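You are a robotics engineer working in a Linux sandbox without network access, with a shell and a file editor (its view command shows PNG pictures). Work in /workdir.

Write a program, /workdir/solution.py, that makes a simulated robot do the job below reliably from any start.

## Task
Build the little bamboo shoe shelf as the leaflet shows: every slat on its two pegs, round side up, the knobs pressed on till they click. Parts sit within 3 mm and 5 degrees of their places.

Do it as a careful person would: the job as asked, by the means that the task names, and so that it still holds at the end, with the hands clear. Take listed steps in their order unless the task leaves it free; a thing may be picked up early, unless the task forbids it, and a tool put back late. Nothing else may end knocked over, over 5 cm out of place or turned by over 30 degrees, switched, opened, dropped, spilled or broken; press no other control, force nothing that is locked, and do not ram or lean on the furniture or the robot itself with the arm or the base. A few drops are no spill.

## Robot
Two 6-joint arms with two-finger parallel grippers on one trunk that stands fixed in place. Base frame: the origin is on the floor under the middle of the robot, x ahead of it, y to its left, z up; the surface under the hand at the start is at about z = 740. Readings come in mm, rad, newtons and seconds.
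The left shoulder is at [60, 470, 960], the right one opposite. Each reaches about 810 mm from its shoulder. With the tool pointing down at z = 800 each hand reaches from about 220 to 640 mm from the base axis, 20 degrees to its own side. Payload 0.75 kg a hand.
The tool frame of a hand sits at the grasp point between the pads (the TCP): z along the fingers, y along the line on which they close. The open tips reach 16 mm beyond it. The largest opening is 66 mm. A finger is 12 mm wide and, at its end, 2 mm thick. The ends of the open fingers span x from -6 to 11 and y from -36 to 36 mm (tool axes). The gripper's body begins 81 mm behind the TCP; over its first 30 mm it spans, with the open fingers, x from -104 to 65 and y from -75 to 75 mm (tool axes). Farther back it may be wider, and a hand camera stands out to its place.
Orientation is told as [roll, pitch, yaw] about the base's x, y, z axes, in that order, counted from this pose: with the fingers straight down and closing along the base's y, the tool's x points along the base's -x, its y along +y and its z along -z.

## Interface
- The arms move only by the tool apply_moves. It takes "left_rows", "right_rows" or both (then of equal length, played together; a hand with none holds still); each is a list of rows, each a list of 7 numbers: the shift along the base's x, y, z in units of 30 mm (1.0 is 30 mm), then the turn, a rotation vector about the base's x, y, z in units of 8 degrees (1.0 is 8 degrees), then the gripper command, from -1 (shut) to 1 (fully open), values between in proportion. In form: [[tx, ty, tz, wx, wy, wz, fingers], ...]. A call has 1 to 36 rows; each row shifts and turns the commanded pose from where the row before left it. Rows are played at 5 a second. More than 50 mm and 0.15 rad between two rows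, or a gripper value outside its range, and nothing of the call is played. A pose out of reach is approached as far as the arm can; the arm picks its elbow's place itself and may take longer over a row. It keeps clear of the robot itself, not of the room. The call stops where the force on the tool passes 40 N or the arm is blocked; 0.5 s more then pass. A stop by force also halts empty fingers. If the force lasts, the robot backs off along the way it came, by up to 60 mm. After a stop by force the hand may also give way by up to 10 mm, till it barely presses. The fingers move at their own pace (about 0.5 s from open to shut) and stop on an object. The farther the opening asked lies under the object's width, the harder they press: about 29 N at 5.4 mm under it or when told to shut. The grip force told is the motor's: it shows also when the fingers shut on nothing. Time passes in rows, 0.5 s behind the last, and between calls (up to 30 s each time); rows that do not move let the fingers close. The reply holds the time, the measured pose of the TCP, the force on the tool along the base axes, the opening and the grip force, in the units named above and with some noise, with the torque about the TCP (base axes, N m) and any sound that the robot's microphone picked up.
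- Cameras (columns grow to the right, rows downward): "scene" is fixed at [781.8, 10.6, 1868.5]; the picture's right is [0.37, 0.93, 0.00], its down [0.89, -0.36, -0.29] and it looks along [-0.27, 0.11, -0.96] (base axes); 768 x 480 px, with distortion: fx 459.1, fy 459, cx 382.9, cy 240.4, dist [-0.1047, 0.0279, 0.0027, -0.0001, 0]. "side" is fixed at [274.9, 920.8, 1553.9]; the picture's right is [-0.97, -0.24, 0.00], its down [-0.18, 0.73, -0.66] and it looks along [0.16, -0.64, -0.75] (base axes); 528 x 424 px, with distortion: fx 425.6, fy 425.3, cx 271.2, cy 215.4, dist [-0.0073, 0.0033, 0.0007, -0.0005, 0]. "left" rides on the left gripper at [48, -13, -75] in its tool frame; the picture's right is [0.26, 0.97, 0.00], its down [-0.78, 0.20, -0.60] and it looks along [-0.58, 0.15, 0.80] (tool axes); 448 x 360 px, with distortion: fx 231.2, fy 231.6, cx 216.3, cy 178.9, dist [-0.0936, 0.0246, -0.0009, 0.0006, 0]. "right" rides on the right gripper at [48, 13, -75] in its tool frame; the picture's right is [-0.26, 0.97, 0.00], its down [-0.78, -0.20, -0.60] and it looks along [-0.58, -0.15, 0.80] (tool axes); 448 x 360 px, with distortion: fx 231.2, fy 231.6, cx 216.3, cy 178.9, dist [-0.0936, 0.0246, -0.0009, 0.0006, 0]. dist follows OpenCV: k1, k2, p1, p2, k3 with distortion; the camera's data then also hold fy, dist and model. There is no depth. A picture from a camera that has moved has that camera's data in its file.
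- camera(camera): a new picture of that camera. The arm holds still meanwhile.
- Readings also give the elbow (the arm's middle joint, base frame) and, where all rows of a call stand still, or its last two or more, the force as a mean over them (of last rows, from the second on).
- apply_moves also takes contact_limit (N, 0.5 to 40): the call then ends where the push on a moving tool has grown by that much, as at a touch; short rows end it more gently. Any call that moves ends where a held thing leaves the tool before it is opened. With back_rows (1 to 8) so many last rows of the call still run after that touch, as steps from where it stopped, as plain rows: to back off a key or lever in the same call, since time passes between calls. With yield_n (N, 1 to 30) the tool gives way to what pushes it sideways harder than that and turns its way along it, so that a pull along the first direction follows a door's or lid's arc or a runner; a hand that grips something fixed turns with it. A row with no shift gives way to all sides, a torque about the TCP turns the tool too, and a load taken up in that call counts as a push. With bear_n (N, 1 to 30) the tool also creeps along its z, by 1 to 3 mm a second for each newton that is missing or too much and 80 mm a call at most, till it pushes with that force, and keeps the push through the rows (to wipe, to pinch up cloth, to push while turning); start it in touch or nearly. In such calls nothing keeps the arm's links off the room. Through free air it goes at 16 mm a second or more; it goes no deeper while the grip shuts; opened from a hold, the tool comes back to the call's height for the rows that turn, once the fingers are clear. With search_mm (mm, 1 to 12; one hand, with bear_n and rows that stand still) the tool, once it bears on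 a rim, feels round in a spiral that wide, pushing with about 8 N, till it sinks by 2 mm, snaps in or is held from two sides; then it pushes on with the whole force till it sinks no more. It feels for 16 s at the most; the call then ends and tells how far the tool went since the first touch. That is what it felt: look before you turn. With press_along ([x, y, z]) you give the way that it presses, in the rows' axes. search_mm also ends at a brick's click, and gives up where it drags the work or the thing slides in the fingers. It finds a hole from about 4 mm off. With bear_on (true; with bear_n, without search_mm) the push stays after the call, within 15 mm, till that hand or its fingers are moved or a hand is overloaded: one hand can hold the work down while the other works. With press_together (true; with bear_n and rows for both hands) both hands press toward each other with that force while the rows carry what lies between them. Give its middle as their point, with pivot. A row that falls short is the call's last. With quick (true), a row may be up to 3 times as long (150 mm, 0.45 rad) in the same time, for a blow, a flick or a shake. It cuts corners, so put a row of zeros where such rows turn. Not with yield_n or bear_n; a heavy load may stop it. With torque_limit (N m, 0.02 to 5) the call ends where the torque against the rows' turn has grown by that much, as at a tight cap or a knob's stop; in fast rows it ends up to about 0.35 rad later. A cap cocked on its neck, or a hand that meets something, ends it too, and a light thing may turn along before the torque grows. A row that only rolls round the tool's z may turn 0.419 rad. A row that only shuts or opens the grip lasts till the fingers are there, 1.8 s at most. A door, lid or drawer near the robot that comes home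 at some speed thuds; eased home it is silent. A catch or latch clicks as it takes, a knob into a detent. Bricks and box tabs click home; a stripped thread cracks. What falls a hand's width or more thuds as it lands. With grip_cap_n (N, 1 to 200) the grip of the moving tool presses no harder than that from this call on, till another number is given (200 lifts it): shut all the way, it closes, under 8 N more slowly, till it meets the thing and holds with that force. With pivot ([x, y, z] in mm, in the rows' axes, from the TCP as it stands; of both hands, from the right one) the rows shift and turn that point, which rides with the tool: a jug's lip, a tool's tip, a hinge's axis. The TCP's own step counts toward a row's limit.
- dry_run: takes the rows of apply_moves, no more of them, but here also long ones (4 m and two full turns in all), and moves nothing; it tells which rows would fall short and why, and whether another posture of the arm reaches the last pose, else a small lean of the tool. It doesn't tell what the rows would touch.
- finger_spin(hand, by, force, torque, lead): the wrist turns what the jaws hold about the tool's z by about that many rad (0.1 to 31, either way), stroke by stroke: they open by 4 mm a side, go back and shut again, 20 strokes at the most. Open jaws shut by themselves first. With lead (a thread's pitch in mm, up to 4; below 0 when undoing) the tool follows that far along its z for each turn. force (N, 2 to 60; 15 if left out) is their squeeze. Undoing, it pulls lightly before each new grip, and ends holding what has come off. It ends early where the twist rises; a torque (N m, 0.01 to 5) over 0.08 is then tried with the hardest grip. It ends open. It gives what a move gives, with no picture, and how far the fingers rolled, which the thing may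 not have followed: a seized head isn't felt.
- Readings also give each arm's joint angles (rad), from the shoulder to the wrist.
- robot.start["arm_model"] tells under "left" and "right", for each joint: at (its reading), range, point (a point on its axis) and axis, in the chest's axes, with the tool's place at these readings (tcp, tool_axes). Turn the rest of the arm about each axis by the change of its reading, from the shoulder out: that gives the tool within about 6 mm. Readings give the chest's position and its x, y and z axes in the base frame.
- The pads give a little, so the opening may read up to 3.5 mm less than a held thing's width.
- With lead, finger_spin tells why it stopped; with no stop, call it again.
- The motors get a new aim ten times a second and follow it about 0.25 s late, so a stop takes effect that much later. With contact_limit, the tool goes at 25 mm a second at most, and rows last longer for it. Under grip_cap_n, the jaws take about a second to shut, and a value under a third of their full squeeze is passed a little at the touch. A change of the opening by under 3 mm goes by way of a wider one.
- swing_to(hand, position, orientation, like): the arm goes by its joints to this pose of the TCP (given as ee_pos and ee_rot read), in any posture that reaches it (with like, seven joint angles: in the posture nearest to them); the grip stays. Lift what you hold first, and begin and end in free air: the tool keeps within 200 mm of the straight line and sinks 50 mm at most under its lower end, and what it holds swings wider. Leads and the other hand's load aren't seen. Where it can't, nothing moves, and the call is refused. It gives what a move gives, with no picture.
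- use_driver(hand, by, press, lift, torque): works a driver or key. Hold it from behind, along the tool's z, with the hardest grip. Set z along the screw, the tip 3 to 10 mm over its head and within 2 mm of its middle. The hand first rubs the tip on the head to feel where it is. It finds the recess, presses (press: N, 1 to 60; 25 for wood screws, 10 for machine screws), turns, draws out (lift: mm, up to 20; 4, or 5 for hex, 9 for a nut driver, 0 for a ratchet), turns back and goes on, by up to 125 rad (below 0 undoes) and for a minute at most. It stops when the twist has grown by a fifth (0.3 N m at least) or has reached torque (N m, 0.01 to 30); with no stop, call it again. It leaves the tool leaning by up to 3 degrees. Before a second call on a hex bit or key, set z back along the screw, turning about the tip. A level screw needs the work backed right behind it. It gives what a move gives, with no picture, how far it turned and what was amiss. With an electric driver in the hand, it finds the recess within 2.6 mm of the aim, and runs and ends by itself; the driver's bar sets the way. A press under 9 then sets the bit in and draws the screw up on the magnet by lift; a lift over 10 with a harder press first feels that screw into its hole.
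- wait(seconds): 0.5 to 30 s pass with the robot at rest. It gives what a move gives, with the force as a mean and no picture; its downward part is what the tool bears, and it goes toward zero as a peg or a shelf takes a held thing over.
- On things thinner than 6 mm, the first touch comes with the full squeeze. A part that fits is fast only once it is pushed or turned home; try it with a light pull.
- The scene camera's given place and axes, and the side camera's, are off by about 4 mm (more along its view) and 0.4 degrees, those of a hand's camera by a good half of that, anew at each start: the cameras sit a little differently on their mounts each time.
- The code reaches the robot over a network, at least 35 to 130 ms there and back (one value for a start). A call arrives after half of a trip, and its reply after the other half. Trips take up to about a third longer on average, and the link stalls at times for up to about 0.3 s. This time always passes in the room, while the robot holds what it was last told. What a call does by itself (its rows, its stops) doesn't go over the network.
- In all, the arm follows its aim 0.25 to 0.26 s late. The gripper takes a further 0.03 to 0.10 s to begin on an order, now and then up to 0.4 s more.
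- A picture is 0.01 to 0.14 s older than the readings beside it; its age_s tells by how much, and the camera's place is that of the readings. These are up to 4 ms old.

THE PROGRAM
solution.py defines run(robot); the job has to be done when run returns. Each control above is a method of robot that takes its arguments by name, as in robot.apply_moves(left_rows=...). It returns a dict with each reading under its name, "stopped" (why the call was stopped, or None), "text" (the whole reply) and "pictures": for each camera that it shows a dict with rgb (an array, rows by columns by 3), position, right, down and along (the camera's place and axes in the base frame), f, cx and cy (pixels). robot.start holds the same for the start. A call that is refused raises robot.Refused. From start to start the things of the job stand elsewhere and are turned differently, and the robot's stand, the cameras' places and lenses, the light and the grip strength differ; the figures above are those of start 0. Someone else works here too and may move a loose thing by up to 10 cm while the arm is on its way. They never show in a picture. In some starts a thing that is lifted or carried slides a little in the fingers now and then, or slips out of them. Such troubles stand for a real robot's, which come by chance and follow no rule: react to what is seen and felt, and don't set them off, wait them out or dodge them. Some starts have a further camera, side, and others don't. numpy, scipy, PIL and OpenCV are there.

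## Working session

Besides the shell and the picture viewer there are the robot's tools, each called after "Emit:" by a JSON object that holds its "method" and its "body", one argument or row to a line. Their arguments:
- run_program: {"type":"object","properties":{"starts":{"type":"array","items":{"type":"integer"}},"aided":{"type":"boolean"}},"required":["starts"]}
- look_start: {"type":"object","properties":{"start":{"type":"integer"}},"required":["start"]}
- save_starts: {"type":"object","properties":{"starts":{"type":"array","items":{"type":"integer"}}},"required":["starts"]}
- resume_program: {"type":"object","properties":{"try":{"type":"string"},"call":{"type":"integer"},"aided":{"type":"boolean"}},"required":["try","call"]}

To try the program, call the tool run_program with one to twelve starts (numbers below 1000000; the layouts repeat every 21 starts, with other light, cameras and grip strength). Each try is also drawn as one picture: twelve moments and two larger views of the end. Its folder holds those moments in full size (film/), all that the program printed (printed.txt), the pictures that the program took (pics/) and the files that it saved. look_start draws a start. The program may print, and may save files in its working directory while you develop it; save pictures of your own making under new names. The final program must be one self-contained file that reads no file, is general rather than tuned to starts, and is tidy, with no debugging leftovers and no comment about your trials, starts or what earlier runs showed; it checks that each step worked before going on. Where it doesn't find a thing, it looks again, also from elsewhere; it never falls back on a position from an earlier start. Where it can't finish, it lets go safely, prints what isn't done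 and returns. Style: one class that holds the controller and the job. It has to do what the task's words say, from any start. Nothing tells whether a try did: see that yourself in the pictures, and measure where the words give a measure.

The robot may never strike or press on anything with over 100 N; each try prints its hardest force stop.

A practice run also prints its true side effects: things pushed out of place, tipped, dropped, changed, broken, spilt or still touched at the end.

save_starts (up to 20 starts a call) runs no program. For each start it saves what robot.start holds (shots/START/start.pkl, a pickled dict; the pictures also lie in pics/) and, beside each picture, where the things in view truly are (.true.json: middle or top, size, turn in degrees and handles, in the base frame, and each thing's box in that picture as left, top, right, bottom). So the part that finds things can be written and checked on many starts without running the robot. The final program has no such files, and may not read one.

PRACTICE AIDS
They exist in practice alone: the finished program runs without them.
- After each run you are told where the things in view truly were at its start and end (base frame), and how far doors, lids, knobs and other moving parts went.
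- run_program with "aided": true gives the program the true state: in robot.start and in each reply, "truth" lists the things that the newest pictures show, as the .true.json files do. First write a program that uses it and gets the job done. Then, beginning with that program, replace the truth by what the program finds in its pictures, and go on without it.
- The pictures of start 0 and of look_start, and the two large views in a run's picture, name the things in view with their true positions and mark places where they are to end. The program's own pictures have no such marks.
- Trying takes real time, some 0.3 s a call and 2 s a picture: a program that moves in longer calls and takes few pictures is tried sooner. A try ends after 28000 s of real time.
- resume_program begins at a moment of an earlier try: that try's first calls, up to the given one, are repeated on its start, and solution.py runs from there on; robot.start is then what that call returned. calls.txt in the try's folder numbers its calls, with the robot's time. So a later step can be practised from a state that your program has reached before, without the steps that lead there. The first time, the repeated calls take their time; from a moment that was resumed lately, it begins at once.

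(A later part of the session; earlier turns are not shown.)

```bash
cd /workdir && cat src/c_state.py
```

```text
# ---------------------------------------------------------------- the builder

def doubt(along=0.0, across=None, up=None, roll=0.0, pitch=None, yaw=None):
    """Standard deviations of a pose; those left out repeat the first of their three."""
    return np.array([along, along if across is None else across, along if up is None else up,
                     roll, roll if pitch is None else pitch, roll if yaw is None else yaw])


ON_TABLE = doubt(4, up=0.15, roll=0.002, yaw=0.04)
JOSTLE = doubt(0.7, up=0.05, roll=0.0005, yaw=0.004)
# How far seated parts may move at a touch, and the play that they have on what bears them.
SWAY = {"post": doubt(roll=0.016, yaw=0), "rail": doubt(4, up=0.05, yaw=0.03), "knob": doubt(4, up=0),
        "slat": doubt(4, up=0, yaw=0.06)}
PLAY = {"post": 5.0, "rail": 0.6, "knob": 0.3, "slat": 0.4}
# How far a held part may have slid and swung between the pads, and how far it swings when it meets something.
IN_HAND = {kind: doubt(slide, 0.4, roll=0.015, pitch=swing)
           for kind, slide, swing in (("slat", 7, 0.1), ("rail", 4, 0.05), ("post", 3, 0.05), ("knob", 2, 0.02))}
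SWING = {"slat": 0.004, "rail": 0.012, "post": 0.03, "knob": 0.01}
ARM_WANDER = doubt(0.5, roll=0.002)


class Trouble(Exception):
    """A step did not work out; the job goes on from what is then seen."""


class ShelfBuilder:
    def __init__(self, robot):
        self.robot = robot
        self.models, self.grasps = models(), {kind: grasp_table(kind) for kind in WIDTH}
        self.mean, self.cov, self.random = np.zeros(0), np.zeros((0, 0)), np.random.default_rng(0)
        self.cameras = {name: self.new_camera(picture, camera_pose(picture), doubt(3, roll=0.005))
                        for name, picture in robot.start["pictures"].items() if name in ("scene", "side")}
        self.arms = [self.new_arm("left", 1), self.new_arm("right", -1)]
        counts = {"frame": 1, "holder": 1, "post": 4, "rail": 2, "slat": 10, "knob": 4}
        self.parts = [self.new_body(kind, None, doubt()) for kind, count in counts.items() for _ in range(count)]
        self.frame, self.holder = self.parts[:2]
        self.steps = self.leaflet_steps()
        self.holder_seats = [self.new_seat("post", self.holder, shift(0, (k - 1.5) * HOLDER_PITCH, 7))
                             for k in range(4)]
        self.seats = sum(self.steps, self.holder_seats)
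        for post, seat in zip(self.parts[2:], self.holder_seats):
            post.seat, seat.part = seat, post
        self.leaflets, self.keep_clear, self.clutter, self.table_front = [], [], None, None
        self.current, self.heard, self.phantoms = self.frame, "", []

    def new_arm(self, name, side):
        start, chain = self.robot.start, self.robot.start["arm_model"][name]
        tool = self.read_tool(start, name)
        shoulder = shift(*np.add(start["chest position"], chain["point"][1]).round())
        angles = joint_angles(inv(shoulder) @ tool)
        arm = Record(name=name, side=side, shoulder=shoulder, angles=angles, command=tool, way=np.zeros(6),
                     opening=start[name + "_opening"], asked=FULL_OPENING, load=None, parked=False, picked_at=None, aim=None,
                     offset=self.new_unknowns([0.04] * 6),
                     flex=self.new_unknowns([0, 0.005, 0.006, 0.012, 0.012, 0]),
                     base=self.new_unknowns(doubt(2, roll=0.004)), wander=self.new_unknowns(ARM_WANDER))
        mount = inv(tool) @ camera_pose(start["pictures"][name])
        self.cameras[name] = self.new_camera(start["pictures"][name], mount, doubt(2.5, roll=0.005), arm)
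        arm.fingers = [self.new_body(kind, shift(y=way * arm.opening / 2), doubt(0.5, roll=0.003), arm)
                       for kind, way in (("finger-", -1), ("finger+", 1))]
        return arm

    def new_camera(self, picture, pose, spread, arm=None):
        """Besides its pose, a camera has an unknown swell (pixels) of each material's outline."""
        camera, glare = self.new_body("camera", pose, spread, arm), np.mean(picture["rgb"] > 250)
        camera.swell = self.new_unknowns((0.12 + 2 * glare) * (np.arange(len(COLOURS)) != TABLE))
        return camera

    def new_body(self, kind, pose, spread, arm=None):
        """Anything with a pose: in the base frame or, if an arm bears it, in that arm's tool frame."""
        return Record(kind=kind, shape=self.models.get(kind), home=pose, slot=self.new_unknowns(spread), arm=arm,
                      seat=None, lost=pose is None, sighted=False, number=len(self.mean), setbacks=0, moves=0, regrets={})

    @staticmethod
    def new_seat(kind, base, place, anchors=()):
        """A part's place on the frame or holder; anchors are the (seat, point) pairs that it goes onto."""
        return Record(kind=kind, base=base, place=place, anchors=anchors, part=None, name=(base.kind, *place[:3, 3]))

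    def leaflet_steps(self):
        frame, rows = self.frame, np.arange(-2, 3) * PEG_PITCH
        shoulder = FRAME_TOP - POST_FOOT + POST_SHOULDER
        tip, peg = (0, 0, POST_LENGTH), RAIL_TOP + PEG_LENGTH
        lower = [self.new_seat("slat", frame, shift(0, y, FRAME_TOP)) for y in rows]
        posts = [self.new_seat("post", frame, shift(x, y, FRAME_TOP - POST_FOOT))
                 for x in (RAIL_X, -RAIL_X) for y in (-HOLE_Y, HOLE_Y)]
        rails = [self.new_seat("rail", frame, shift(pair[0].place[0, 3], 0, shoulder), [(post, tip) for post in pair])
                 for pair in (posts[:2], posts[2:])]
        knobs = [self.new_seat("knob", frame, shift(*post.place[:2, 3], shoulder + RAIL_TOP), [(post, tip)])
                 for post in posts]
        upper = [self.new_seat("slat", frame, shift(0, y, shoulder + RAIL_TOP), [(rail, (0, y, peg)) for rail in rails])
                 for y in rows]
        return [lower, posts, rails, knobs, upper]

    # ------------------------------------------------------------ what is known

    def new_unknowns(self, spread):
        slot = slice(len(self.mean), len(self.mean) + len(spread))
        self.mean, self.cov = np.pad(self.mean, (0, len(spread))), np.pad(self.cov, (0, len(spread)))
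        self.cov[slot, slot] = np.diag(np.square(spread))
        return slot

    def true_links(self, arm, angles):
        bent = angles + self.mean[arm.offset] + self.mean[arm.flex] * gravity_torques(angles)
        shoulder = nudge(arm.shoulder, self.mean[arm.base])
        return [shoulder @ frame for frame in links(bent)]

    def tool(self, arm):
        return nudge(self.true_links(arm, arm.angles)[-1], self.mean[arm.wander])

    def angles_for(self, arm, tool):
        """The joint readings at which the tool truly has this pose."""
        wander = nudge(np.eye(4), -self.mean[arm.wander])
        tool = np.array(tool)
        tool[..., :3, :3], tool[..., :3, 3] = wander[:3, :3] @ tool[..., :3, :3], tool[..., :3, 3] + wander[:3, 3]
        angles = joint_angles(inv(nudge(arm.shoulder, self.mean[arm.base])) @ tool) - self.mean[arm.offset]
        return angles - self.mean[arm.flex] * gravity_torques(angles - self.mean[arm.flex] * gravity_torques(angles))

    def own_pose(self, body):
        return nudge(body.home, self.mean[body.slot])

    def pose(self, body):
        return self.tool(body.arm) @ self.own_pose(body) if body.arm else self.own_pose(body)

    def tool_twist(self, arm):
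        frames, twist = self.true_links(arm, arm.angles), np.zeros((6, len(self.mean)))
        joints = np.array([np.r_[np.cross(frame[:3, 3], axis), axis] for frame, axis in zip(frames, joint_axes(frames))])
        twist[:, arm.offset], twist[:, arm.flex] = joints.T, joints.T * gravity_torques(arm.angles)
        twist[:, arm.base], twist[:, arm.wander] = to_twist(arm.shoulder[:3, 3]), to_twist(frames[-1][:3, 3])
        return twist

    def twist(self, body):
        """How the body's pose in the base frame depends on the unknowns."""
        twist = self.tool_twist(body.arm) if body.arm else np.zeros((6, len(self.mean)))
        twist[:, body.slot] = to_twist(self.pose(body)[:3, 3], self.tool(body.arm)[:3, :3] if body.arm else np.eye(3))
        return twist

    def set_pose(self, body, pose, spread, link=None):
        """Starts a body afresh; link tells how its error follows from the errors of the other unknowns."""
        link = np.zeros((6, len(self.mean))) if link is None else link
        shared = link @ self.cov
        self.cov[body.slot], self.cov[:, body.slot] = shared, shared.T
        self.cov[body.slot, body.slot] = shared @ link.T + np.diag(np.square(spread))
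        body.home, body.lost, self.mean[body.slot] = pose, False, 0

    def family(self, body):
        return [body] + [seat.part for seat in self.seats if seat.base is body and seat.part]

    def loosen(self, body, spread):
        """Allows that a body has moved a little, together with all that sits on it."""
        effect, centre = np.zeros((len(self.mean), 6)), PAD if body.arm else self.own_pose(body)[:3, 3]
        for member in self.family(body):
            effect[member.slot] = solve(to_twist(self.own_pose(member)[:3, 3]), to_twist(centre))
        self.cov += (effect * np.square(spread)) @ effect.T

    def tie(self, seat, other, point, play):
        """Takes in that a point of another part is, but for some play, where the seat's part expects it."""
        own = apply(inv(seat.place) @ (other.seat.place if other.seat else shift()), [point])[0]
        places = apply(self.pose(seat.part), [own])[0], apply(self.pose(other), [point])[0]
        rows = solve(to_twist(places[0]), self.twist(seat.part) - self.twist(other))[:2]
        gain = solve(rows @ self.cov @ rows.T + play ** 2 * np.eye(2), rows @ self.cov).T
        self.mean, self.cov = self.mean + gain @ (places[1] - places[0])[:2], self.cov - gain @ (rows @ self.cov)

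    def sway(self, touched):
        """Allows that the posts under a seat have leant in their holes, taking along all that they bear."""
        seats = [seat for step in self.steps[1:] for seat in step
                 if seat.part and touched.anchors and seat.place[X, 3] * touched.place[X, 3] >= 0]
        for seat in seats:
            self.loosen(seat.part, SWAY[seat.kind])
        for seat in seats:
            for support, point in seat.anchors:
                if support.part:
                    self.tie(seat, support.part, point, PLAY[seat.kind])
            if not seat.anchors:
                self.tie(seat, self.frame, seat.place[:3, 3] + [0, 0, POST_LENGTH], PLAY[seat.kind])

    def put_in_seat(self, part, seat, pose=None):
        pose = self.seat_pose(seat) if pose is None else pose
        play = doubt(0.7, up=0.3, roll=0.006, yaw=0.006)
        part.arm, part.seat, seat.part = None, seat, part
        self.set_pose(part, pose, play, solve(to_twist(pose[:3, 3]), self.twist(seat.base)))

    def unseat(self, part):
        if part.seat:
            part.seat.part, part.seat = None, None

    def lose(self, part):
        self.unseat(part)
        for member in self.family(part):
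            member.lost, member.sighted = True, False

    def lies_flat(self, part):
        return self.pose(part)[Z, 3] < TABLE_Z + 2 and self.pose(part)[Z, Z] > 0.999

    def seat_pose(self, seat):
        """Where a part has to go, given how the parts that it rests on really stand."""
        base = self.pose(seat.base)
        pose = base @ seat.place
        if seat.anchors and all(support.part for support, _ in seat.anchors):
            drawn = np.array([apply(base @ support.place, [point])[0] for support, point in seat.anchors])
            real = np.array([apply(self.pose(support.part), [point])[0] for support, point in seat.anchors])
            yaw = np.cross(unit(drawn[1] - drawn[0]), unit(real[1] - real[0]))[Z] if len(real) > 1 else 0
            pose = nudge(pose, [*(real - drawn).mean(0)[:2], 0, 0, 0, yaw])
        return pose

    # ------------------------------------------------------------ looking

    def take_picture(self, name):
        reply = self.robot.camera(camera=name)
        self.heard += reply.get("heard", "")
        picture, camera = reply["pictures"][name], self.cameras[name]
        image, palette = balanced(picture, self.pose(camera))
        return Record(picture=picture, camera=camera, image=image, palette=palette, gradients={})

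    def visible_bodies(self, view):
        return [part for part in self.parts if not part.lost] + (view.camera.arm.fingers if view.camera.arm else [])

    def outlines(self, view, chosen, spacing=3):
        """Outline points of the chosen bodies, with their places in the base frame."""
        numbers = [body.number for body in chosen]
        bodies = chosen + [body for body in self.visible_bodies(view) if body.number not in numbers]
        scene = [(body.shape, self.pose(body)) for body in bodies]
        return outline(view, self.pose(view.camera), scene, spacing, range(len(chosen)))

    def edge_points(self, edges, bodies):
        poses = np.array([self.pose(body) for body in bodies])[edges.owner]
        return apply(poses, edges.local[:, None])[:, 0]

    def fit(self, view, bodies, prior):
        """Moves the estimate from the prior till the bodies' outlines lie on the picture's edges.

        Returns the covariance that results and, for each body, how well the picture bears it out.
        """
        for stage in range(3):
            edges = self.outlines(view, bodies) if stage != 1 else edges
            if len(edges.owner) < 10:
                return self.cov, {}
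            pixels, slopes = pixel_slopes(view, self.pose(view.camera), self.edge_points(edges, bodies), edges.normal)
            rows, camera_twist = np.zeros((len(pixels), len(prior))), self.twist(view.camera)
            for index in np.unique(edges.owner):
                rows[edges.owner == index] = slopes[edges.owner == index] @ (self.twist(bodies[index]) - camera_twist)
            swell = np.eye(len(COLOURS))[edges.material] - np.eye(len(COLOURS))[edges.behind]
            rows[:, view.camera.swell] = swell
            pixels = pixels + (swell @ self.mean[view.camera.swell])[:, None] * edges.normal
            blur = np.maximum(1, edges.scale / 3)
            reach = np.clip(3 * np.sqrt(np.abs(((rows @ self.cov) * rows).sum(1))), 2.5 * blur, (12, 5, 2.5)[stage] * blur)
            offsets, clarity = edge_offsets(view, edges, pixels, reach)
            group = edges.owner * len(COLOURS) + edges.material
            trust = clarity / (0.35 ** 2 + 0.1 ** 2 * np.bincount(group)[group]) / blur ** 2
            step = np.zeros(len(prior))
            for softness in (1, 0.5, 0.3, 0.25, 0.25):
                weighted = rows.T * trust / (1 + np.square((offsets - rows @ step) / (softness * reach)))
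                gain = np.eye(len(prior)) + self.cov @ (weighted @ rows)
                step = prior - self.mean + solve(gain, self.cov @ (weighted @ (offsets + rows @ (self.mean - prior))))
            self.mean = self.mean + step
        misfit = (offsets - rows @ step) / blur
        view.edges, view.good = edges, (clarity > 0.25) & (np.abs(misfit) < 1.3)
        # In the score, small features such as holes and ends weigh more than long sides.
        feature, support = 3 * group + edges.direction, {}
        quality, weight = view.good * np.exp(-np.square(misfit)), (np.bincount(feature)[feature] + 8) ** -0.7
        for index in np.unique(edges.owner):
            mine = edges.owner == index
            if mine.sum() >= 10:
                support[bodies[index].number] = Record(share=view.good[mine].mean(), points=mine.sum(),
                                                       score=np.average(quality[mine], weights=weight[mine]))
        cov = solve(gain, self.cov)
        return (cov + cov.T) / 2, support

    def seek(self, view, bodies, widen=1.0):
        """Tries many poses of these bodies, moving as one against the camera, and adopts the best."""
        draws = self.random.standard_normal((900, 6)) * (np.arange(900) > 0)[:, None]
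        for scale in widen * np.array([1.1, 0.45, 0.2]):
            edges = self.outlines(view, bodies, 6)
            if len(edges.owner) < 6:
                return
            edges = pick_out(edges, slice(None, None, 1 + len(edges.owner) // 250))
            points, camera = self.edge_points(edges, bodies), self.pose(view.camera)
            twist = self.twist(bodies[np.bincount(edges.owner).argmax()]) - self.twist(view.camera)
            spread = twist @ self.cov @ twist.T + np.diag([1e-6] * 3 + [1e-12] * 3)
            guesses = scale * draws @ np.linalg.cholesky(spread).T
            moved = points + guesses[:, None, :3] + np.cross(guesses[:, None, 3:], points)
            pixels = project(view.picture, apply(inv(camera), moved))
            blur = int(np.clip(np.median(norm(pixels - pixels[0], axis=2)) / 4, 1, 5))
            best = guesses[edge_scores(view, edges, pixels, blur).argmax()]
            self.mean = self.mean + self.cov @ twist.T @ solve(spread, best)

    def look(self, name, watched=()):
        """Updates the estimate from a new picture and returns how well it bears out each body.

        Watched are (body, spread) pairs: a body that doesn't match is sought as far as its spread allows.
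        """
        view = self.take_picture(name)
        bodies, prior = self.visible_bodies(view), self.mean
        standing = [body for body in bodies if not body.arm]
        cov, support = self.fit(view, bodies, prior)
        for widen, enough in ((0, 0.83), (1.2, 0.75), (2, 0.7)):
            best = self.mean, cov, support
            if self.agreement(standing, support) > enough:
                break
            if widen:
                self.mean = prior
                self.seek(view, standing, widen)
            cov, support = self.fit(view, bodies, prior)
            if self.agreement(standing, support) < self.agreement(standing, best[2]):
                self.mean, cov, support = best
        for body, spread in watched:
            if body.number in support and support[body.number].score < 0.68:
                cov, support = self.seek_again(view, body, spread, prior, cov, support)
        view.support = support
        if self.agreement(standing, support) < 0.4:
            self.mean, view.support = prior, {}
            return view
        matched = [body for body in bodies if body.number in support and support[body.number].share > 0.4]
        self.cov = self.fit(view, matched, prior)[0] if len(matched) < len(support) and matched else cov
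        return view

    def seek_again(self, view, body, spread, prior, cov, support):
        """Seeks one body more widely, a held one also lower down; the farther off, the better it has to match."""
        mean, before, points = self.mean, self.cov, apply(self.own_pose(body), body.shape.balls[:, :3])
        self.cov = cov.copy()
        self.loosen(body, spread)
        best = Record(score=support[body.number].score, mean=None)
        for sag, widen in [(0, 0), (0, 0.4), (0, 1)] + ([(4, 0), (8, 0)] if body.arm else [(0, 1.5)]):
            self.mean = mean.copy()
            if sag:
                self.mean[body.slot][:3] -= sag * self.tool(body.arm)[Z, :3]
            if widen:
                self.seek(view, self.family(body), widen)
            new = self.fit(view, self.family(body), mean)[1].get(body.number)
            moved = norm(apply(self.own_pose(body), body.shape.balls[:, :3]) - points, axis=1).max()
            if new and new.share > 0.5 and new.score > 0.45 and new.score - min(0.06 + moved / 50, 0.2) > best.score:
                best = Record(score=new.score - min(0.05 + moved / 50, 0.19), mean=self.mean)
        self.mean, self.cov = mean if best.mean is None else best.mean, before
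        if best.mean is None:
            return cov, support
        self.loosen(body, spread)
        return self.fit(view, self.visible_bodies(view), prior)

    @staticmethod
    def agreement(bodies, support):
        seen = [support[body.number] for body in bodies if body.number in support]
        return np.average([s.share for s in seen], weights=[np.sqrt(s.points) for s in seen]) if seen else 1.0

    @staticmethod
    def confirmed(view, body, share=0.5):
        return body.number in view.support and view.support[body.number].share > share
```

```bash
cd /workdir && cat src/e_survey.py src/f_plan.py
```

```text
    # ------------------------------------------------------------ finding things

    def survey(self):
        """With both arms out of the way, checks all parts from above and looks for those that are gone."""
        for arm in self.arms:
            self.park(arm)
        view = self.look("scene")
        self.leaflets = leaflet_boxes(view, self.pose(view.camera))
        for part in self.parts:
            support = view.support.get(part.number)
            if not part.arm and not part.seat and support and support.share < 0.45:
                self.lose(part)
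        for kind in PATTERNS:
            self.find(view, [part for part in self.parts if part.kind == kind and part.lost])
        for part, seat in product(self.parts, self.seats):
            if part.lost and part.kind == seat.kind and not seat.part and all(under.part for under, _ in seat.anchors):
                self.try_seat(view, part, seat)
        self.cov = self.fit(view, self.visible_bodies(view), self.mean)[0]
        self.map_room(view)

    def find(self, view, missing):
        """Tries the places where the picture resembles the missing parts, which are all of one kind."""
        if not missing:
            return
        colour, height, rectangles, yaws = PATTERNS[missing[0].kind]
        camera = self.pose(view.camera)
        pixels = map_pixels(view, camera, height)
        taken = covered(view, camera, [(part.shape, self.pose(part)) for part in self.parts if not part.lost])
        plan = likeness(sample(view.image, pixels), colour) * (1 - sample(taken, pixels)) * inside(view.picture, pixels)
        score, best_yaws = match(plan, rectangles, yaws)
        for pose in peaks(score * self.bare_table(), best_yaws, 4 * len(missing) + 8, 0.25):
            if missing and self.try_pose(view, missing[0], pose):
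                missing = missing[1:]

    def bare_table(self):
        """Mask of the map without what lies behind the leaflets' lower edges."""
        points = np.dstack([MAP_X, MAP_Y, 0 * MAP_X + TABLE_Z + 16])
        hidden = [(local[..., X] > -half[X]) & (np.abs(local[..., Y]) < half[Y])
                  for local, half in ((apply(inv(pose), points), half) for pose, half in self.leaflets)]
        return ~np.any(hidden + [MAP_X < 0], axis=0)

    def try_seat(self, view, part, seat):
        """Tries a lost part in or just over a seat; only a close look can tell whether it is home."""
        if not seat.base.lost and self.try_pose(view, part, self.seat_pose(seat), doubt(2, up=4, roll=0.03)):
            if seat.base is self.holder:
                self.put_in_seat(part, seat)

    def try_pose(self, view, part, pose, spread=ON_TABLE):
        """Puts a lost part at a pose and keeps it there if the picture bears that out."""
        others = [other for other in self.parts if not other.lost and not other.arm]
        if pose[Z, 3] == TABLE_Z and self.room_around(part, pose, others) < -9:
            return False
        if any(kind == part.kind and norm(gap(pose, phantom) * doubt(1, roll=30)) < 12 for kind, phantom in self.phantoms):
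            return False
        mean = self.mean.copy()
        self.set_pose(part, pose, spread * (2 if part is self.holder else 1))
        for member in self.family(part)[1:]:
            self.put_in_seat(member, member.seat, pose @ member.seat.place)
        prior = self.mean
        self.seek(view, self.family(part))
        support = self.fit(view, self.family(part), prior)[1]
        if part.number in support and self.agreement(self.family(part), support) > 0.6:
            poses, self.mean = [self.pose(member) for member in self.family(part)], mean
            for member, found in zip(self.family(part), poses):
                member.home, self.mean[member.slot] = found, 0
            return True
        self.lose(part)
        self.mean = mean
        return False

    def map_room(self, view):
        """Notes how far each spot of the table is from things that are no parts of the shelf."""
        camera = self.pose(view.camera)
        pixels = map_pixels(view, camera, 10)
        image = sample(view.image, pixels)
        taken = covered(view, camera, [(part.shape, self.pose(part)) for part in self.parts if not part.lost])
        taken = sample(cv2.dilate(taken, np.ones((7, 7), np.uint8)), pixels) > 0.5
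        grey = (np.ptp(image, axis=2) < 0.16 * image.max(2)) & (image.max(2) > 72) & (image.min(2) < 165)
        free = cv2.morphologyEx((grey | taken).astype(np.uint8), cv2.MORPH_CLOSE, np.ones((3, 3), np.uint8))
        self.clutter = CELL * cv2.distanceTransform(free * self.bare_table().astype(np.uint8), cv2.DIST_L2, 5)
        fronts = [apply(self.pose(part), part.shape.balls[:, :3])[:, X].min()
                  for part in self.parts if not part.lost and not part.arm]
        self.table_front = min(fronts + [self.table_front or 400])

    # ------------------------------------------------------------ planning

    def part_boxes(self, part, pose=None):
        pose = self.pose(part) if pose is None else pose
        return [(pose @ shift(*centre), half) for centre, half in part.shape.boxes]

    def obstacles(self, without=None, coming=()):
        """Boxes of all that stands around, of the robot's stand and of the parts that will fill the coming seats."""
        boxes = self.leaflets + [(arm.shoulder @ shift(0, -arm.side * inward, z), np.array(half)) for arm in self.arms
                                 for inward, z, half in ((0, -180, (110, 110, 130)), (190, -195, (130, 300, 60)))]
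        for part in self.parts:
            leaves = coming and part.seat and part.seat.base is self.holder
            if part is not without and not part.lost and not part.arm and not leaves:
                boxes = boxes + self.part_boxes(part)
        for seat in coming:
            boxes = boxes + self.part_boxes(Record(shape=self.models[seat.kind]), self.seat_pose(seat))
        return boxes

    def room_around(self, part, poses, others):
        boxes = [box for other in others for box in self.part_boxes(other)]
        return ball_gaps(apply(poses, part.shape.balls[:, :3]), part.shape.balls[:, 3], boxes).min(-1)

    def arm_gaps(self, arm, angles, opening, boxes, load=None):
        """For each posture, the least spare room of the hand, the forearm and the load; also that over clutter."""
        frames = self.true_links(arm, angles)
        balls = hand_balls(arm.side, opening)
        if load:
            balls = np.vstack([balls, np.c_[apply(self.own_pose(load), load.shape.balls[:, :3]), load.shape.balls[:, 3:]]])
        forearm = [(0, 0, z, 42, 8) for z in range(0, 300, 50)]
        centres = np.concatenate([apply(frames[6], balls[:, :3]), apply(frames[2], np.array(forearm)[:, :3])], -2)
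        radii, margins = np.vstack([balls, forearm])[:, 3:].T
        height = centres[..., Z] - TABLE_Z - radii
        spare = np.minimum(ball_gaps(centres, radii, boxes), np.where(margins > 1, height, height + 4)) - margins
        if self.clutter is None:
            return spare.min(-1), spare.min(-1)
        return spare.min(-1), np.maximum(on_map(self.clutter, centres) - radii, height - 45).min(-1)

    def pose_costs(self, arm, tools, opening, lift, boxes):
        """How awkward it is to grasp or let go at each tool pose; infinite where the arm can't.

        Near a straight elbow or wrist the tool is hard to place finely.
        """
        costs, which = np.full(len(tools), np.inf), np.arange(len(tools))
        wrists = tools[:, :3, 3] - HAND_LENGTH * tools[:, :3, 2] - arm.shoulder[:3, 3]
        which = which[norm(wrists, axis=1) < 625]
        costs[which] = 0
        for stage in (shift(z=lift) @ tools, tools @ shift(z=-BACK_OFF), tools):
            if len(which):
                angles = self.angles_for(arm, stage[which])
                spare = np.minimum(angles - JOINT_LOW, JOINT_HIGH - angles).min(1)
                costs[which] += np.where(spare > 0, 1.5 * np.square(np.maximum(1 - spare / 0.25, 0)), np.inf)
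                costs[which] += 2.5 * np.square(np.maximum(1.05 - angles[:, 2], 0) / 0.6)
                costs[which] += np.interp(angles[:, 4], [0.08, 0.22, 0.4], [7, 1.2, 0])
                angles, which = angles[spare > 0], which[spare > 0]
            if len(which):
                room, over_clutter = self.arm_gaps(arm, angles, opening, boxes)
                costs[which] += np.where(room > 0, np.maximum(1 - room / 3, 0) + np.clip(-over_clutter / 8, 0, 3), np.inf)
                which = which[room > 0]
        return costs

    def place_costs(self, arm, kind, places, tools, boxes, opening=None):
        """Costs, by place, grasp and symmetric turn of the part, of having the tool at its place."""
        spins = self.grasps[kind].spins
        costs = [self.pose_costs(arm, (place.pose @ spins[None] @ tools[:, None]).reshape(-1, 4, 4),
                                 opening or WIDTH[kind] + 11, self.lift_height(kind), boxes)
                 for place in places]
        return np.reshape(costs, (len(places), len(tools), len(spins)))

    @staticmethod
    def seat_depth(kind):
        return {"slat": PEG_LENGTH, "post": POST_FOOT, "rail": POST_LENGTH - POST_SHOULDER,
                "knob": POST_LENGTH - POST_SHOULDER - RAIL_TOP}[kind]

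    def lift_height(self, kind):
        return self.seat_depth(kind) + 22

    def place_at(self, seat, cost=0.0):
        return Record(seat=seat, pose=self.seat_pose(seat), cost=cost)

    def goals(self, part):
        """Where a part may go next: posts fill their seats in order, the far rail is best laid first."""
        for seats in self.steps:
            regrets = [(seat, part.regrets.get(seat.name, 0)) for seat in seats if seat.kind == part.kind and not seat.part]
            free = [self.place_at(seat, regret - min(regret for _, regret in regrets)) for seat, regret in regrets]
            if free:
                free[-1].cost += 6.0 * (part.kind == "rail" and len(free) > 1)
                return free[:1] if part.kind == "post" else free
        return []

    def built_before(self, step):
        """The seats, still free, whose parts will stand in the way when this step is due."""
        return [seat for seats in self.steps[1:step] for seat in seats if not seat.part]

    def share_out(self, parts):
        """Matches parts of one kind to the free seats so that few need a stopover.

        Each part gets its regrets: the cost of the best match in which it takes a certain seat.
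        """
        now, seats, columns = np.array([[min(self.pick_costs(part).min(), 30)] for part in parts]), [], []
        for step in range(len(self.steps)):
            free = [seat for seat in self.steps[step] if parts and seat.kind == parts[0].kind and not seat.part]
            if free:
                coming = self.built_before(step)
                picks = np.array([self.pick_costs(part, coming).min(2) for part in parts])
                use = self.use_costs(free[0].kind, [self.place_at(seat) for seat in free], self.obstacles(None, coming))
                walled_in = bool(coming) & (picks.min((1, 2))[:, None] >= np.minimum(now + 2, 7))
                columns.append(np.maximum((picks[:, :, None] + use).min((1, 3)) - now, RELAY_COST * walled_in))
                seats += free
        if not seats:
            return []
        extra = np.hstack(columns)
        costs = np.interp(extra, [0, RELAY_COST, 3 * RELAY_COST], [0, RELAY_COST, 1.5 * RELAY_COST])
        for (row, part), (column, seat) in product(enumerate(parts), enumerate(seats)):
            rest = np.delete(np.delete(costs, row, 0), column, 1)
            own = costs[row, column] * any(seat is other for other in self.due_step())
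            part.regrets[seat.name] = 2 * (own + rest[linear_sum_assignment(rest)].sum())
        return [Record(part=parts[row], seat=seats[column], extra=extra[row, column], now=now[row, 0])
                for row, column in zip(*linear_sum_assignment(costs))]

    def stopovers(self, part, boxes):
        """Places where a part can wait for another grasp: free holes for a post, else free spots of the table.

        A rail may also lie on the lower slats.
        """
        if part.kind == "post":
            return [self.place_at(seat) for seat in self.steps[1] + self.holder_seats if not seat.part][1:]
        x, y = np.array([*product(np.arange(self.table_front, 660, 10), range(-500, 501, 15))]).T
        balls, spots, rooms = part.shape.balls, [], []
        for yaw in {"slat": range(-90, 90, 15), "rail": range(-90, 90, 5), "knob": [0]}[part.kind]:
            poses = flat(x, y, yaw * DEG)
            centres = apply(poses, balls[:, :3])
            room = (on_map(self.clutter, centres) - balls[:, 3]).min(1) * (centres[..., X].min(1) >= self.table_front)
            if room.max() > 11:
                spots.append(poses[room > 11])
                gaps = ball_gaps(centres[room > 11], balls[:, 3], boxes + self.keep_clear)
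                rooms.append(np.minimum(room[room > 11], gaps.min(1)))
        poses, room, places = np.concatenate(spots + [shift()[None]]), np.concatenate(rooms + [[0]]), []
        ends = apply(poses, np.array(MARKS[part.kind])[[0, -1]])
        merit = np.where(room > 11, np.minimum(room, 30) - np.abs(poses[:, Y, 3]) / 25, -np.inf)
        while len(places) < 70 and merit.max() > -np.inf:
            best = merit.argmax()
            places.append(Record(seat=None, pose=poses[best], cost=max(0.0, 25 - room[best]) / 7))
            apart = [norm(ends - ends[best, order], axis=2).max(1) for order in ([0, 1], [1, 0])]
            merit[np.minimum(*apart) < 42] = -np.inf
        deck = self.pose(self.frame) @ shift(z=FRAME_TOP + SLAT_TOP)
        if part.kind == "rail" and all(seat.part for seat in self.steps[0]):
            if ball_gaps(apply(shift(z=8) @ deck, balls[:, :3]), balls[:, 3], boxes).min() > 0:
                places.append(Record(seat=None, pose=deck, cost=1.0))
        return places

    def use_costs(self, kind, places, boxes):
        """Costs, by arm, place and grasp, of setting a part down or taking it up again."""
        tools, index = np.unique(self.grasps[kind].held.round(6), axis=0, return_inverse=True)
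        costs = np.array([self.place_costs(arm, kind, places, tools, boxes).min(2)[:, index.ravel()] for arm in self.arms])
        return costs + np.outer([bool(place.seat) for place in places], self.grasps[kind].blind)

    def onward_costs(self, part, relay, coming=(), detour=0.0):
        """What is left to do from the goals and, if relay, from stopovers; also from each arm's each grasp.

        The part waits at its stopover till the coming seats are filled. Going straight to a goal costs the detour.
        """
        boxes, goals = self.obstacles(part, coming), self.goals(part)
        places = goals + (self.stopovers(part, boxes) if relay else [])
        costs, is_goal = np.array([place.cost for place in places]), np.arange(len(places)) < len(goals)
        wanted = is_goal & (costs < (7 if np.isinf(detour) else np.inf))
        use, left = self.use_costs(part.kind, places, boxes), np.where(wanted, costs, np.inf)
        for hop in range(2):
            once_held = (use + left[:, None]).min(1) + self.grasps[part.kind].cost
            from_there = (use + once_held[:, None]).min((0, 2)) + costs + 5
            left = np.where(is_goal, costs + detour, np.minimum(left, from_there))
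            if coming and not hop:
                use = self.use_costs(part.kind, places, self.obstacles(part))
        return Record(places=places, left=left, once_held=(use + left[:, None]).min(1))

    def pick_costs(self, part, coming=()):
        """Costs of taking a part where it is, by arm, grasp and symmetric turn."""
        table, boxes = self.grasps[part.kind], self.obstacles(part, coming)
        costs = np.zeros((2, len(table.cost), len(table.spins)))
        for (number, arm), opening in product(enumerate(self.arms), np.unique(table.opening)):
            same = table.opening == opening
            costs[number, same] = self.place_costs(arm, part.kind, [Record(pose=self.pose(part))],
                                                   table.approach[same], boxes, opening)[0]
        return costs + table.cost[:, None]

    def plan_move(self, part, onward):
        """The cheapest arm and grasp for a part; after setbacks with it, chance varies the choice."""
        total = self.pick_costs(part) + onward.once_held[..., None]
        for shape in ((2, 1, 1), (total.shape[1], 1), total.shape[2]):
            total += 1.5 * min(part.setbacks, 4) * self.random.random(shape)
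        number, grasp, spin = np.unravel_index(total.argmin(), total.shape)
        return Record(cost=total.min(), part=part, arm=self.arms[number], grasp=grasp,
                      spin=self.grasps[part.kind].spins[spin], onward=onward)

    def plan_put(self, arm, onward):
        """The best place, and turn of the part there, for the load as it really sits in the fingers."""
        part = arm.load
        costs = self.place_costs(arm, part.kind, onward.places, inv(self.own_pose(part))[None], self.obstacles(part))
        costs = costs[:, 0] + onward.left[:, None]
        place, spin = np.unravel_index(costs.argmin(), costs.shape)
        return Record(cost=costs.min(), place=onward.places[place], spin=self.grasps[part.kind].spins[spin])

    def travel(self, arm, goal):
        """Moves to these joint readings through free air, raising the arm or going round as far as needed."""
        amounts = np.array([*product((0, 0.06, 0.14, 0.25, 0.4, 0.6), repeat=2)])[..., None]
        ends, boxes, best = np.array([arm.angles, self.within_reach(arm, goal)]), self.obstacles(), Record(cost=np.inf)
        for scatter in (0, 0.4, 0.4, 0.7, 0.7, 1, 1):
            ways = [0, -1, 0.3, 0, 0.7, 0] + scatter * self.random.standard_normal((len(amounts), 2, 6))
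            vias = np.clip(ends + amounts * ways, np.minimum(JOINT_LOW, ends), np.maximum(JOINT_HIGH, ends))
            routes = np.concatenate([0 * vias[:, :1] + arm.angles, vias, 0 * vias[:, :1] + goal], 1)
            postures = np.concatenate([np.linspace(routes[:, leg], routes[:, leg + 1], count, axis=1)
                                       for leg, count in enumerate((14, 30, 14))], 1)
            room = np.minimum(*self.arm_gaps(arm, postures, arm.opening if arm.load else arm.asked, boxes, arm.load))
            steps = norm(np.diff(links(postures)[-1][..., :3, 3], axis=1), axis=2)
            squeeze = np.maximum(np.minimum(room[:, [0, -1]].min(1), 10) - room.min(1), 0)
            cost = (steps * (1 + np.square(np.maximum(26 - room[:, 1:], 0) / 4))).sum(1) + 1000 * squeeze
            k = cost.argmin()
            if cost[k] < best.cost:
                best = Record(cost=cost[k], route=routes[k], squeeze=squeeze[k], room=room[k].min())
            if best.squeeze < 1.5:
                break
        if best.squeeze > 3 and best.room < 0:
            raise Trouble(f"no free way for the {arm.name} arm")
        self.follow(arm, [b for a, b in zip(best.route, best.route[1:]) if np.abs(b - a).max() > 1e-6] or [goal])
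        arm.command = arm.shoulder @ links(arm.angles + arm.way * FRICTION)[-1]
```

```bash
cd /workdir && cat src/g_job.py
```

```text
    # ------------------------------------------------------------ picking and placing

    def calibrate(self, arm):
        """Looks at the frame from a few postures, which shows most of the arm's errors."""
        shoulder = arm.shoulder[:2, 3]
        toward = self.pose(self.frame)[:2, 3] - shoulder
        bearing = np.arctan2(toward[Y], toward[X])
        for radius, height, swing, yaw, tilt in ((400, 1010, 0, 0, 0), (370, 990, 25, -15, -15), (470, 990, 5, 45, 0),
                                                 (480, 990, 0, -30, 20)):
            azimuth = bearing + arm.side * swing * DEG
            spot = shoulder + radius * np.array([np.cos(azimuth), np.sin(azimuth)])
            tool = flat(*spot, azimuth + arm.side * yaw * DEG, height) @ turn(Y, np.pi - tilt * DEG)
            self.travel(arm, self.angles_for(arm, tool))
            self.look(arm.name)
        self.park(arm)

    def sight(self, arm, part):
        """Looks at a part with the hand's camera; if it isn't there, it counts as lost."""
        spread = doubt(8, up=0.2, roll=0.002, yaw=0.12) if self.lies_flat(part) else doubt(4, roll=0.05)
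        if not self.confirmed(self.look(arm.name, [(part, spread)]), part):
            if not part.sighted:
                self.phantoms.append((part.kind, self.pose(part)))
            self.lose(part)
            raise Trouble(f"a {part.kind} isn't where it was")
        part.sighted = True

    def pick(self, move):
        arm, part, table = move.arm, move.part, self.grasps[move.part.kind]

        def tool(back):
            return self.pose(part) @ move.spin @ table.approach[move.grasp] @ shift(z=-back)

        self.park(self.arms[arm.side > 0])
        arm.asked, near = table.opening[move.grasp], {"slat": 16, "rail": 26, "post": 30, "knob": 28}[part.kind]
        self.travel(arm, self.angles_for(arm, tool(BACK_OFF)))
        self.sight(arm, part)
        self.straight_to(arm, tool(near + 4))
        self.sight(arm, part)
        seat = None if part.seat or part.kind == "knob" else self.seat_under(part)
        if seat:
            self.put_in_seat(part, seat)
            return self.straight_to(arm, self.tool(arm) @ shift(z=near - BACK_OFF))
        if self.miss(arm, tool(near + 4), [PAD]) > 1.5:
            self.ease_to(arm, tool(near), [PAD], 1.5, 3)
        for _ in range(3):
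            self.straight_to(arm, tool(0), 5)
            error = apply(self.tool(arm), [PAD])[0] - apply(tool(0), [PAD])[0]
            if norm(error[:2]) < 2 and -2 < error[Z] < 1:
                break
        arm.picked_at, arm.aim, self.heard = self.tool(arm), None, ""
        self.set_opening(arm, 0)
        if not WIDTH[part.kind] - 6 < arm.opening < table.opening[move.grasp] - 3:
            raise Trouble(f"the fingers missed a {part.kind}")
        self.take_load(arm, part, rough=table.skew[move.grasp] or table.lean[move.grasp])
        self.straight_to(arm, shift(z=self.lift_height(part.kind)) @ self.tool(arm), 6)
        self.check_load(arm)

    def take_load(self, arm, part, rough):
        """Notes a part as held, squared up between the pads."""
        pose = inv(self.tool(arm)) @ self.pose(part)
        if part.kind in ("post", "knob"):
            twist = np.cross(pose[:3, Z], unit(pose[:3, Z] * [1, 0, 1]))
        else:
            across = pose[:3, Y if part.kind == "slat" else X]
            twist = np.cross(across, [0, np.sign(across[Y]), 0])
            twist *= np.arcsin(norm(twist)) / max(norm(twist), 1e-9)
        pose = nudge(shift(*PAD), [0, 0, 0, *twist]) @ shift(*-PAD) @ pose
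        pose[Y, 3] = 0
        base = part.seat and part.seat.base
        if base is self.holder:
            part.seat.place = shift(*(inv(self.pose(base)) @ self.pose(part))[:3, 3])
        self.unseat(part)
        if base:
            self.loosen(base, JOSTLE)
        part.arm, arm.load, part.moves = arm, part, part.moves + 1
        self.set_pose(part, pose, doubt())
        self.loosen(part, doubt(2, roll=0.08) if rough else doubt(0.8, 0.5, roll=0.015, pitch=0.025))

    @staticmethod
    def grips(arm):
        return bool(arm.load) and arm.opening > WIDTH[arm.load.kind] - 8

    def check_load(self, arm, seat=None):
        """Makes sure that the load is still held and the seat still there, and finds how the load sits."""
        part = arm.load
        if not self.grips(arm):
            raise Trouble(f"a {part.kind} has slipped out")
        self.loosen(part, doubt(0.3, 0.15, roll=0.003, pitch=0.006))
        view = self.look(arm.name, [(part, IN_HAND[part.kind])] + ([(seat.base, ON_TABLE)] if seat else []))
        if not self.confirmed(view, part, 0.35):
            raise Trouble(f"the held {part.kind} can't be made out")
        base = seat and view.support.get(seat.base.number)
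        if base and base.points > 40 and base.share < 0.35:
            raise Trouble(f"the {seat.base.kind} isn't where it was")

    def let_go(self, arm, opening):
        self.set_opening(arm, opening)
        self.straight_to(arm, self.tool(arm) @ shift(z=-BACK_OFF))

    def target(self, arm, plan, height):
        """The tool pose that holds the load so high over its place."""
        goal = self.seat_pose(plan.place.seat) if plan.place.seat else plan.place.pose
        return shift(z=height) @ goal @ plan.spin @ inv(self.own_pose(arm.load))

    def load_errors(self, arm, plan):
        """Where the load's holes, or its foot, are from their places."""
        marks = apply(self.own_pose(arm.load), MARKS[arm.load.kind])
        return apply(self.tool(arm), marks) - apply(self.target(arm, plan, 0), marks)

    def line_up(self, arm, plan, height, offset):
        for _ in range(3):
            marks = apply(self.own_pose(arm.load), MARKS[arm.load.kind])
            self.ease_to(arm, offset @ self.target(arm, plan, height), marks, 0.9, 4)
            self.check_load(arm, plan.place.seat)
            if self.miss(arm, offset @ self.target(arm, plan, height), marks) < 1.3:
                break

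    def clicked(self):
        return self.heard.rfind("snap") > self.heard.rfind("pop")

    def lower(self, arm, plan, heights, offset=np.eye(4)):
        """Takes the load down by stages till it is held up, presses a knob on till it clicks, then eases off."""
        lead, self.heard = joint_angles(inv(arm.shoulder) @ arm.command) - arm.angles, ""
        for height in heights:
            self.straight_to(arm, offset @ self.target(arm, plan, height), 3)
            if self.load_errors(arm, plan)[:, Z].mean() > height + 4.2:
                break
        for _ in range(6 if arm.load.kind == "knob" and plan.place.seat else 0):
            height = self.load_errors(arm, plan)[0, Z]
            if not self.clicked() and -5 < height < 9:
                self.straight_to(arm, offset @ self.target(arm, plan, height - 4), 3)
        self.report(arm, plan)
        self.play(arm, [arm.shoulder @ links(arm.angles + lead)[-1]], rest=1)

    def insert(self, arm, plan):
        """Lowers the load onto its pegs or into its hole; where it is held up, lifts it and aims anew."""
        part, seat = arm.load, plan.place.seat
        depth = self.seat_depth(part.kind)
        self.straight_to(arm, self.target(arm, plan, depth + 12))
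        self.check_load(arm, seat)
        for attempt in range(8):
            offset = shift(*0.35 * max(attempt - 1, 0) * np.array([np.cos(2.4 * attempt), np.sin(2.4 * attempt)]))
            self.line_up(arm, plan, depth + 4, offset)
            self.lower(arm, plan, np.linspace(depth - 5, -1, 2 + int(depth // 18)), offset)
            self.loosen(seat.base, JOSTLE)
            self.sway(seat)
            if part.kind == "knob" and self.clicked():
                return
            self.loosen(part, doubt(0.4, 0.2, roll=SWING[part.kind] / 3, pitch=SWING[part.kind]))
            self.cov[arm.wander, arm.wander] += np.diag(np.square(doubt(1.5, roll=0.005)))
            self.check_load(arm, seat)
            heights = self.load_errors(arm, plan)[:, Z]
            if self.clicked() if part.kind == "knob" else heights.max() < depth / 2 - 1.5:
                return
            self.straight_to(arm, shift(z=depth + 9 - heights.min()) @ self.tool(arm), 4)
            self.sway(seat)
            self.check_load(arm, seat)
        raise Trouble(f"a {part.kind} won't go into its place")

    def put(self, arm, plan):
        part, seat, arm.aim = arm.load, plan.place.seat, plan.place
        self.travel(arm, self.angles_for(arm, self.target(arm, plan, self.lift_height(part.kind) + 5)))
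        self.check_load(arm, seat)
        if seat:
            self.insert(arm, plan)
        else:
            self.straight_to(arm, self.target(arm, plan, 8))
            self.lower(arm, plan, (0, -1.5))
        self.release(arm, plan.place)

    def release(self, arm, place):
        part, seat, pose = arm.load, place.seat, self.pose(arm.load)
        self.set_opening(arm, WIDTH[part.kind] + 11)
        part.arm = arm.load = None
        if seat:
            self.put_in_seat(part, seat)
            self.sway(seat)
        else:
            self.set_pose(part, flat(*pose[:2, 3], heading(pose), place.pose[Z, 3]), ON_TABLE * [0.4, 0.4, 1, 1, 1, 0.6])
        self.straight_to(arm, self.tool(arm) @ shift(z=-BACK_OFF))
        if seat and part.kind == "knob":
            home = self.clicked()
        else:
            self.sight(arm, part)
            home = not seat or self.seat_error(part, seat) < 5
        if not home:
            self.unseat(part)
            raise Trouble(f"a {part.kind} hasn't gone home")

    def seat_error(self, part, seat):
        marks, wanted = apply(self.pose(part), MARKS[part.kind]), apply(self.seat_pose(seat), MARKS[part.kind])
        return min(norm(marks[::way] - wanted, axis=1).max() for way in (1, -1))

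    def seat_under(self, part):
        """The free seat, if any, in which a stray part turns out to be home."""
        return next((seat for seat in self.due_step()
                     if seat.kind == part.kind and not seat.part and self.seat_error(part, seat) < 2.5), None)

    def report(self, arm, plan):
        pass

    # ------------------------------------------------------------ the job

    def due_step(self):
        """The seats of the leaflet's first step that isn't complete."""
        return next((seats for seats in self.steps if not all(seat.part for seat in seats)), None)

    def spare_parts(self):
        """Parts that wait for a seat; a post in a hole that isn't due yet may still be moved on."""
        holes = self.steps[1] + self.holder_seats
        waiting = holes[[bool(seat.part) for seat in holes].index(False):]
        return [part for part in self.parts[2:] if not part.lost and not part.arm
                and (not part.seat or any(part.seat is seat for seat in waiting))]

    def best_move(self, parts, **options):
        """The cheapest move among parts of one kind, by way of stopovers where going straight is awkward."""
        moves = [Record(cost=np.inf)]
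        for relay in (False, True) if parts else ():
            for part in parts:
                moves.append(self.plan_move(part, self.onward_costs(part, relay, **options)))
                if moves[-1].cost < (np.inf if relay else 1.5):
                    break
            best = min(moves, key=lambda move: move.cost)
            if best.cost < (np.inf if relay else 11):
                return best
        return None

    def move_aside(self, part):
        """A move to a stopover from which the part can be fetched when the last of its kind is due."""
        last = max(step for step, seats in enumerate(self.steps) if seats[0].kind == part.kind)
        return self.best_move([part], coming=self.built_before(last), detour=np.inf)

    def clear_way(self, part):
        """A move that takes away a loose part which keeps the hands from this one."""
        for other in self.spare_parts() if np.isinf(self.pick_costs(part).min()) else ():
            if other is not part and not other.seat and norm(self.pose(other)[:2, 3] - self.pose(part)[:2, 3]) < 300:
                other.lost = True
                helps = np.isfinite(self.pick_costs(part).min())
                other.lost = False
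                if helps:
                    self.keep_clear.append((self.pose(part), np.array([120, 120, 10])))
                    move = self.move_aside(other)
                    if move:
                        return move
        return None

    def prepare(self, spare):
        """A move that lays a part ready which couldn't go straight to its seat once the posts stand."""
        for kind in ("slat", "knob", "rail"):
            for pair in self.share_out([part for part in spare if part.kind == kind]):
                if pair.extra >= RELAY_COST and pair.part.moves < 2 + pair.part.setbacks:
                    move = self.move_aside(pair.part) or self.clear_way(pair.part)
                    if move and (not move.part.moves or move.cost < pair.now + pair.extra + 3):
                        return move
        return None

    def next_move(self, step):
        """Strays go first, then the parts that are best used in this step."""
        spare = sorted(self.spare_parts(), key=lambda part: part.setbacks)
        due = [part for part in spare if part.kind == step[0].kind]
        pairs = [] if step is self.steps[1] else self.share_out(due)
        move = self.best_move([part for part in due if not part.seat and not self.lies_flat(part)])
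        if not move and step is self.steps[1] and not any(seat.part for seat in step):
            move = self.prepare(spare)
        if not move and step is self.steps[0]:
            move = self.best_move([pair.part for pair in pairs if not pair.seat.anchors])
        if not move and step is self.steps[2]:
            move = self.best_move([max(due, key=lambda part: self.pick_costs(part, self.built_before(3)).min())] if due else [])
        move = move or self.best_move(due) or next(filter(None, map(self.clear_way, due)), None)
        if not move:
            raise Trouble(f"no {step[0].kind} can be brought to its place")
        return move

    def bring(self, arm, onward=None):
        """Puts the load into a seat or, if that isn't due or keeps failing, somewhere to wait."""
        part = arm.load
        plan = onward and self.plan_put(arm, onward)
        if not plan or plan.cost > 25:
            detour = np.inf if part.kind != self.due_step()[0].kind else 50 * (part.setbacks % 3 == 2)
            plan = self.plan_put(arm, self.onward_costs(part, True, detour=detour))
        if not np.isfinite(plan.cost):
            raise Trouble(f"the {part.kind} sits badly in the fingers")
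        self.put(arm, plan)

    def give_back(self, arm):
        """Sets the load down by touch where it was taken."""
        above = shift(z=self.lift_height(arm.load.kind) + 20) @ arm.picked_at
        try:
            self.travel(arm, self.angles_for(arm, above))
            drop = np.linspace(0, arm.picked_at[Z, 3] - self.tool(arm)[Z, 3], 20)
            self.play(arm, shift(z=drop) @ arm.command, contact_limit=8)
        except Trouble as trouble:
            print("Setting down:", trouble)
        self.forget_load(arm)

    def forget_load(self, arm):
        part, arm.load = arm.load, None
        part.home, part.arm, self.mean[part.slot] = self.pose(part), None, 0
        self.lose(part)
        self.let_go(arm, WIDTH[part.kind] + 14)

    def recover(self):
        """Gets the hands clear, finds all parts anew, and goes on with a load that is still held."""
        for arm in self.arms:
            if arm.load and not self.grips(arm):
                self.forget_load(arm)
            elif arm.load and arm.load.kind == "knob" and arm.aim and self.clicked():
                self.release(arm, arm.aim)
            elif arm.load and arm.load.setbacks % 4 == 0:
                self.straight_to(arm, shift(z=self.lift_height(arm.load.kind)) @ self.tool(arm), 5)
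                self.give_back(arm)
            elif arm.load and not arm.parked:
                self.straight_to(arm, shift(z=self.lift_height(arm.load.kind)) @ self.tool(arm), 5)
            elif not arm.parked:
                self.let_go(arm, max(arm.asked, arm.opening + 11) if arm.asked == 0 else arm.asked)
        self.survey()
        for arm in self.arms:
            if arm.load:
                self.bring(arm)

    def assemble(self):
        """Works through the leaflet, checking the whole table after each step and after each setback."""
        upset, setbacks = False, 0
        while setbacks < 14 and sum(part.moves for part in self.parts) < 80:
            try:
                if upset:
                    self.recover()
                upset, step = False, self.due_step()
                if not step:
                    return
                move = self.next_move(step)
                self.current = move.part
                self.pick(move)
                if move.arm.load:
                    self.bring(move.arm, move.onward)
                    self.phantoms = []
                if step is not self.due_step():
                    self.survey()
            except (Trouble, self.robot.Refused) as trouble:
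                self.note(trouble)
                upset, setbacks = True, setbacks + 1
                self.current.setbacks += 1

    def note(self, trouble):
        pass

    def build(self):
        self.survey()
        for arm in self.arms:
            self.calibrate(arm)
        side = np.sign(self.pose(self.holder)[Y, 3] - self.pose(self.frame)[Y, 3])
        self.steps[1].sort(key=lambda seat: (side * seat.place[Y, 3], -seat.place[X, 3]))
        self.assemble()

    def finish(self):
        """Sets down what is still held, gets both hands clear and tells what isn't done."""
        for arm, action in product(self.arms, (self.give_back, self.park)):
            try:
                if arm.load or action == self.park:
                    action(arm)
            except (Trouble, self.robot.Refused) as trouble:
                print("Getting clear:", trouble)
        for name, seats in zip(("lower slats", "posts", "top rails", "knobs", "upper slats"), self.steps):
            missing = sum(not seat.part for seat in seats)
            if missing:
                print(f"Not done: {missing} of the {len(seats)} {name}.")
```

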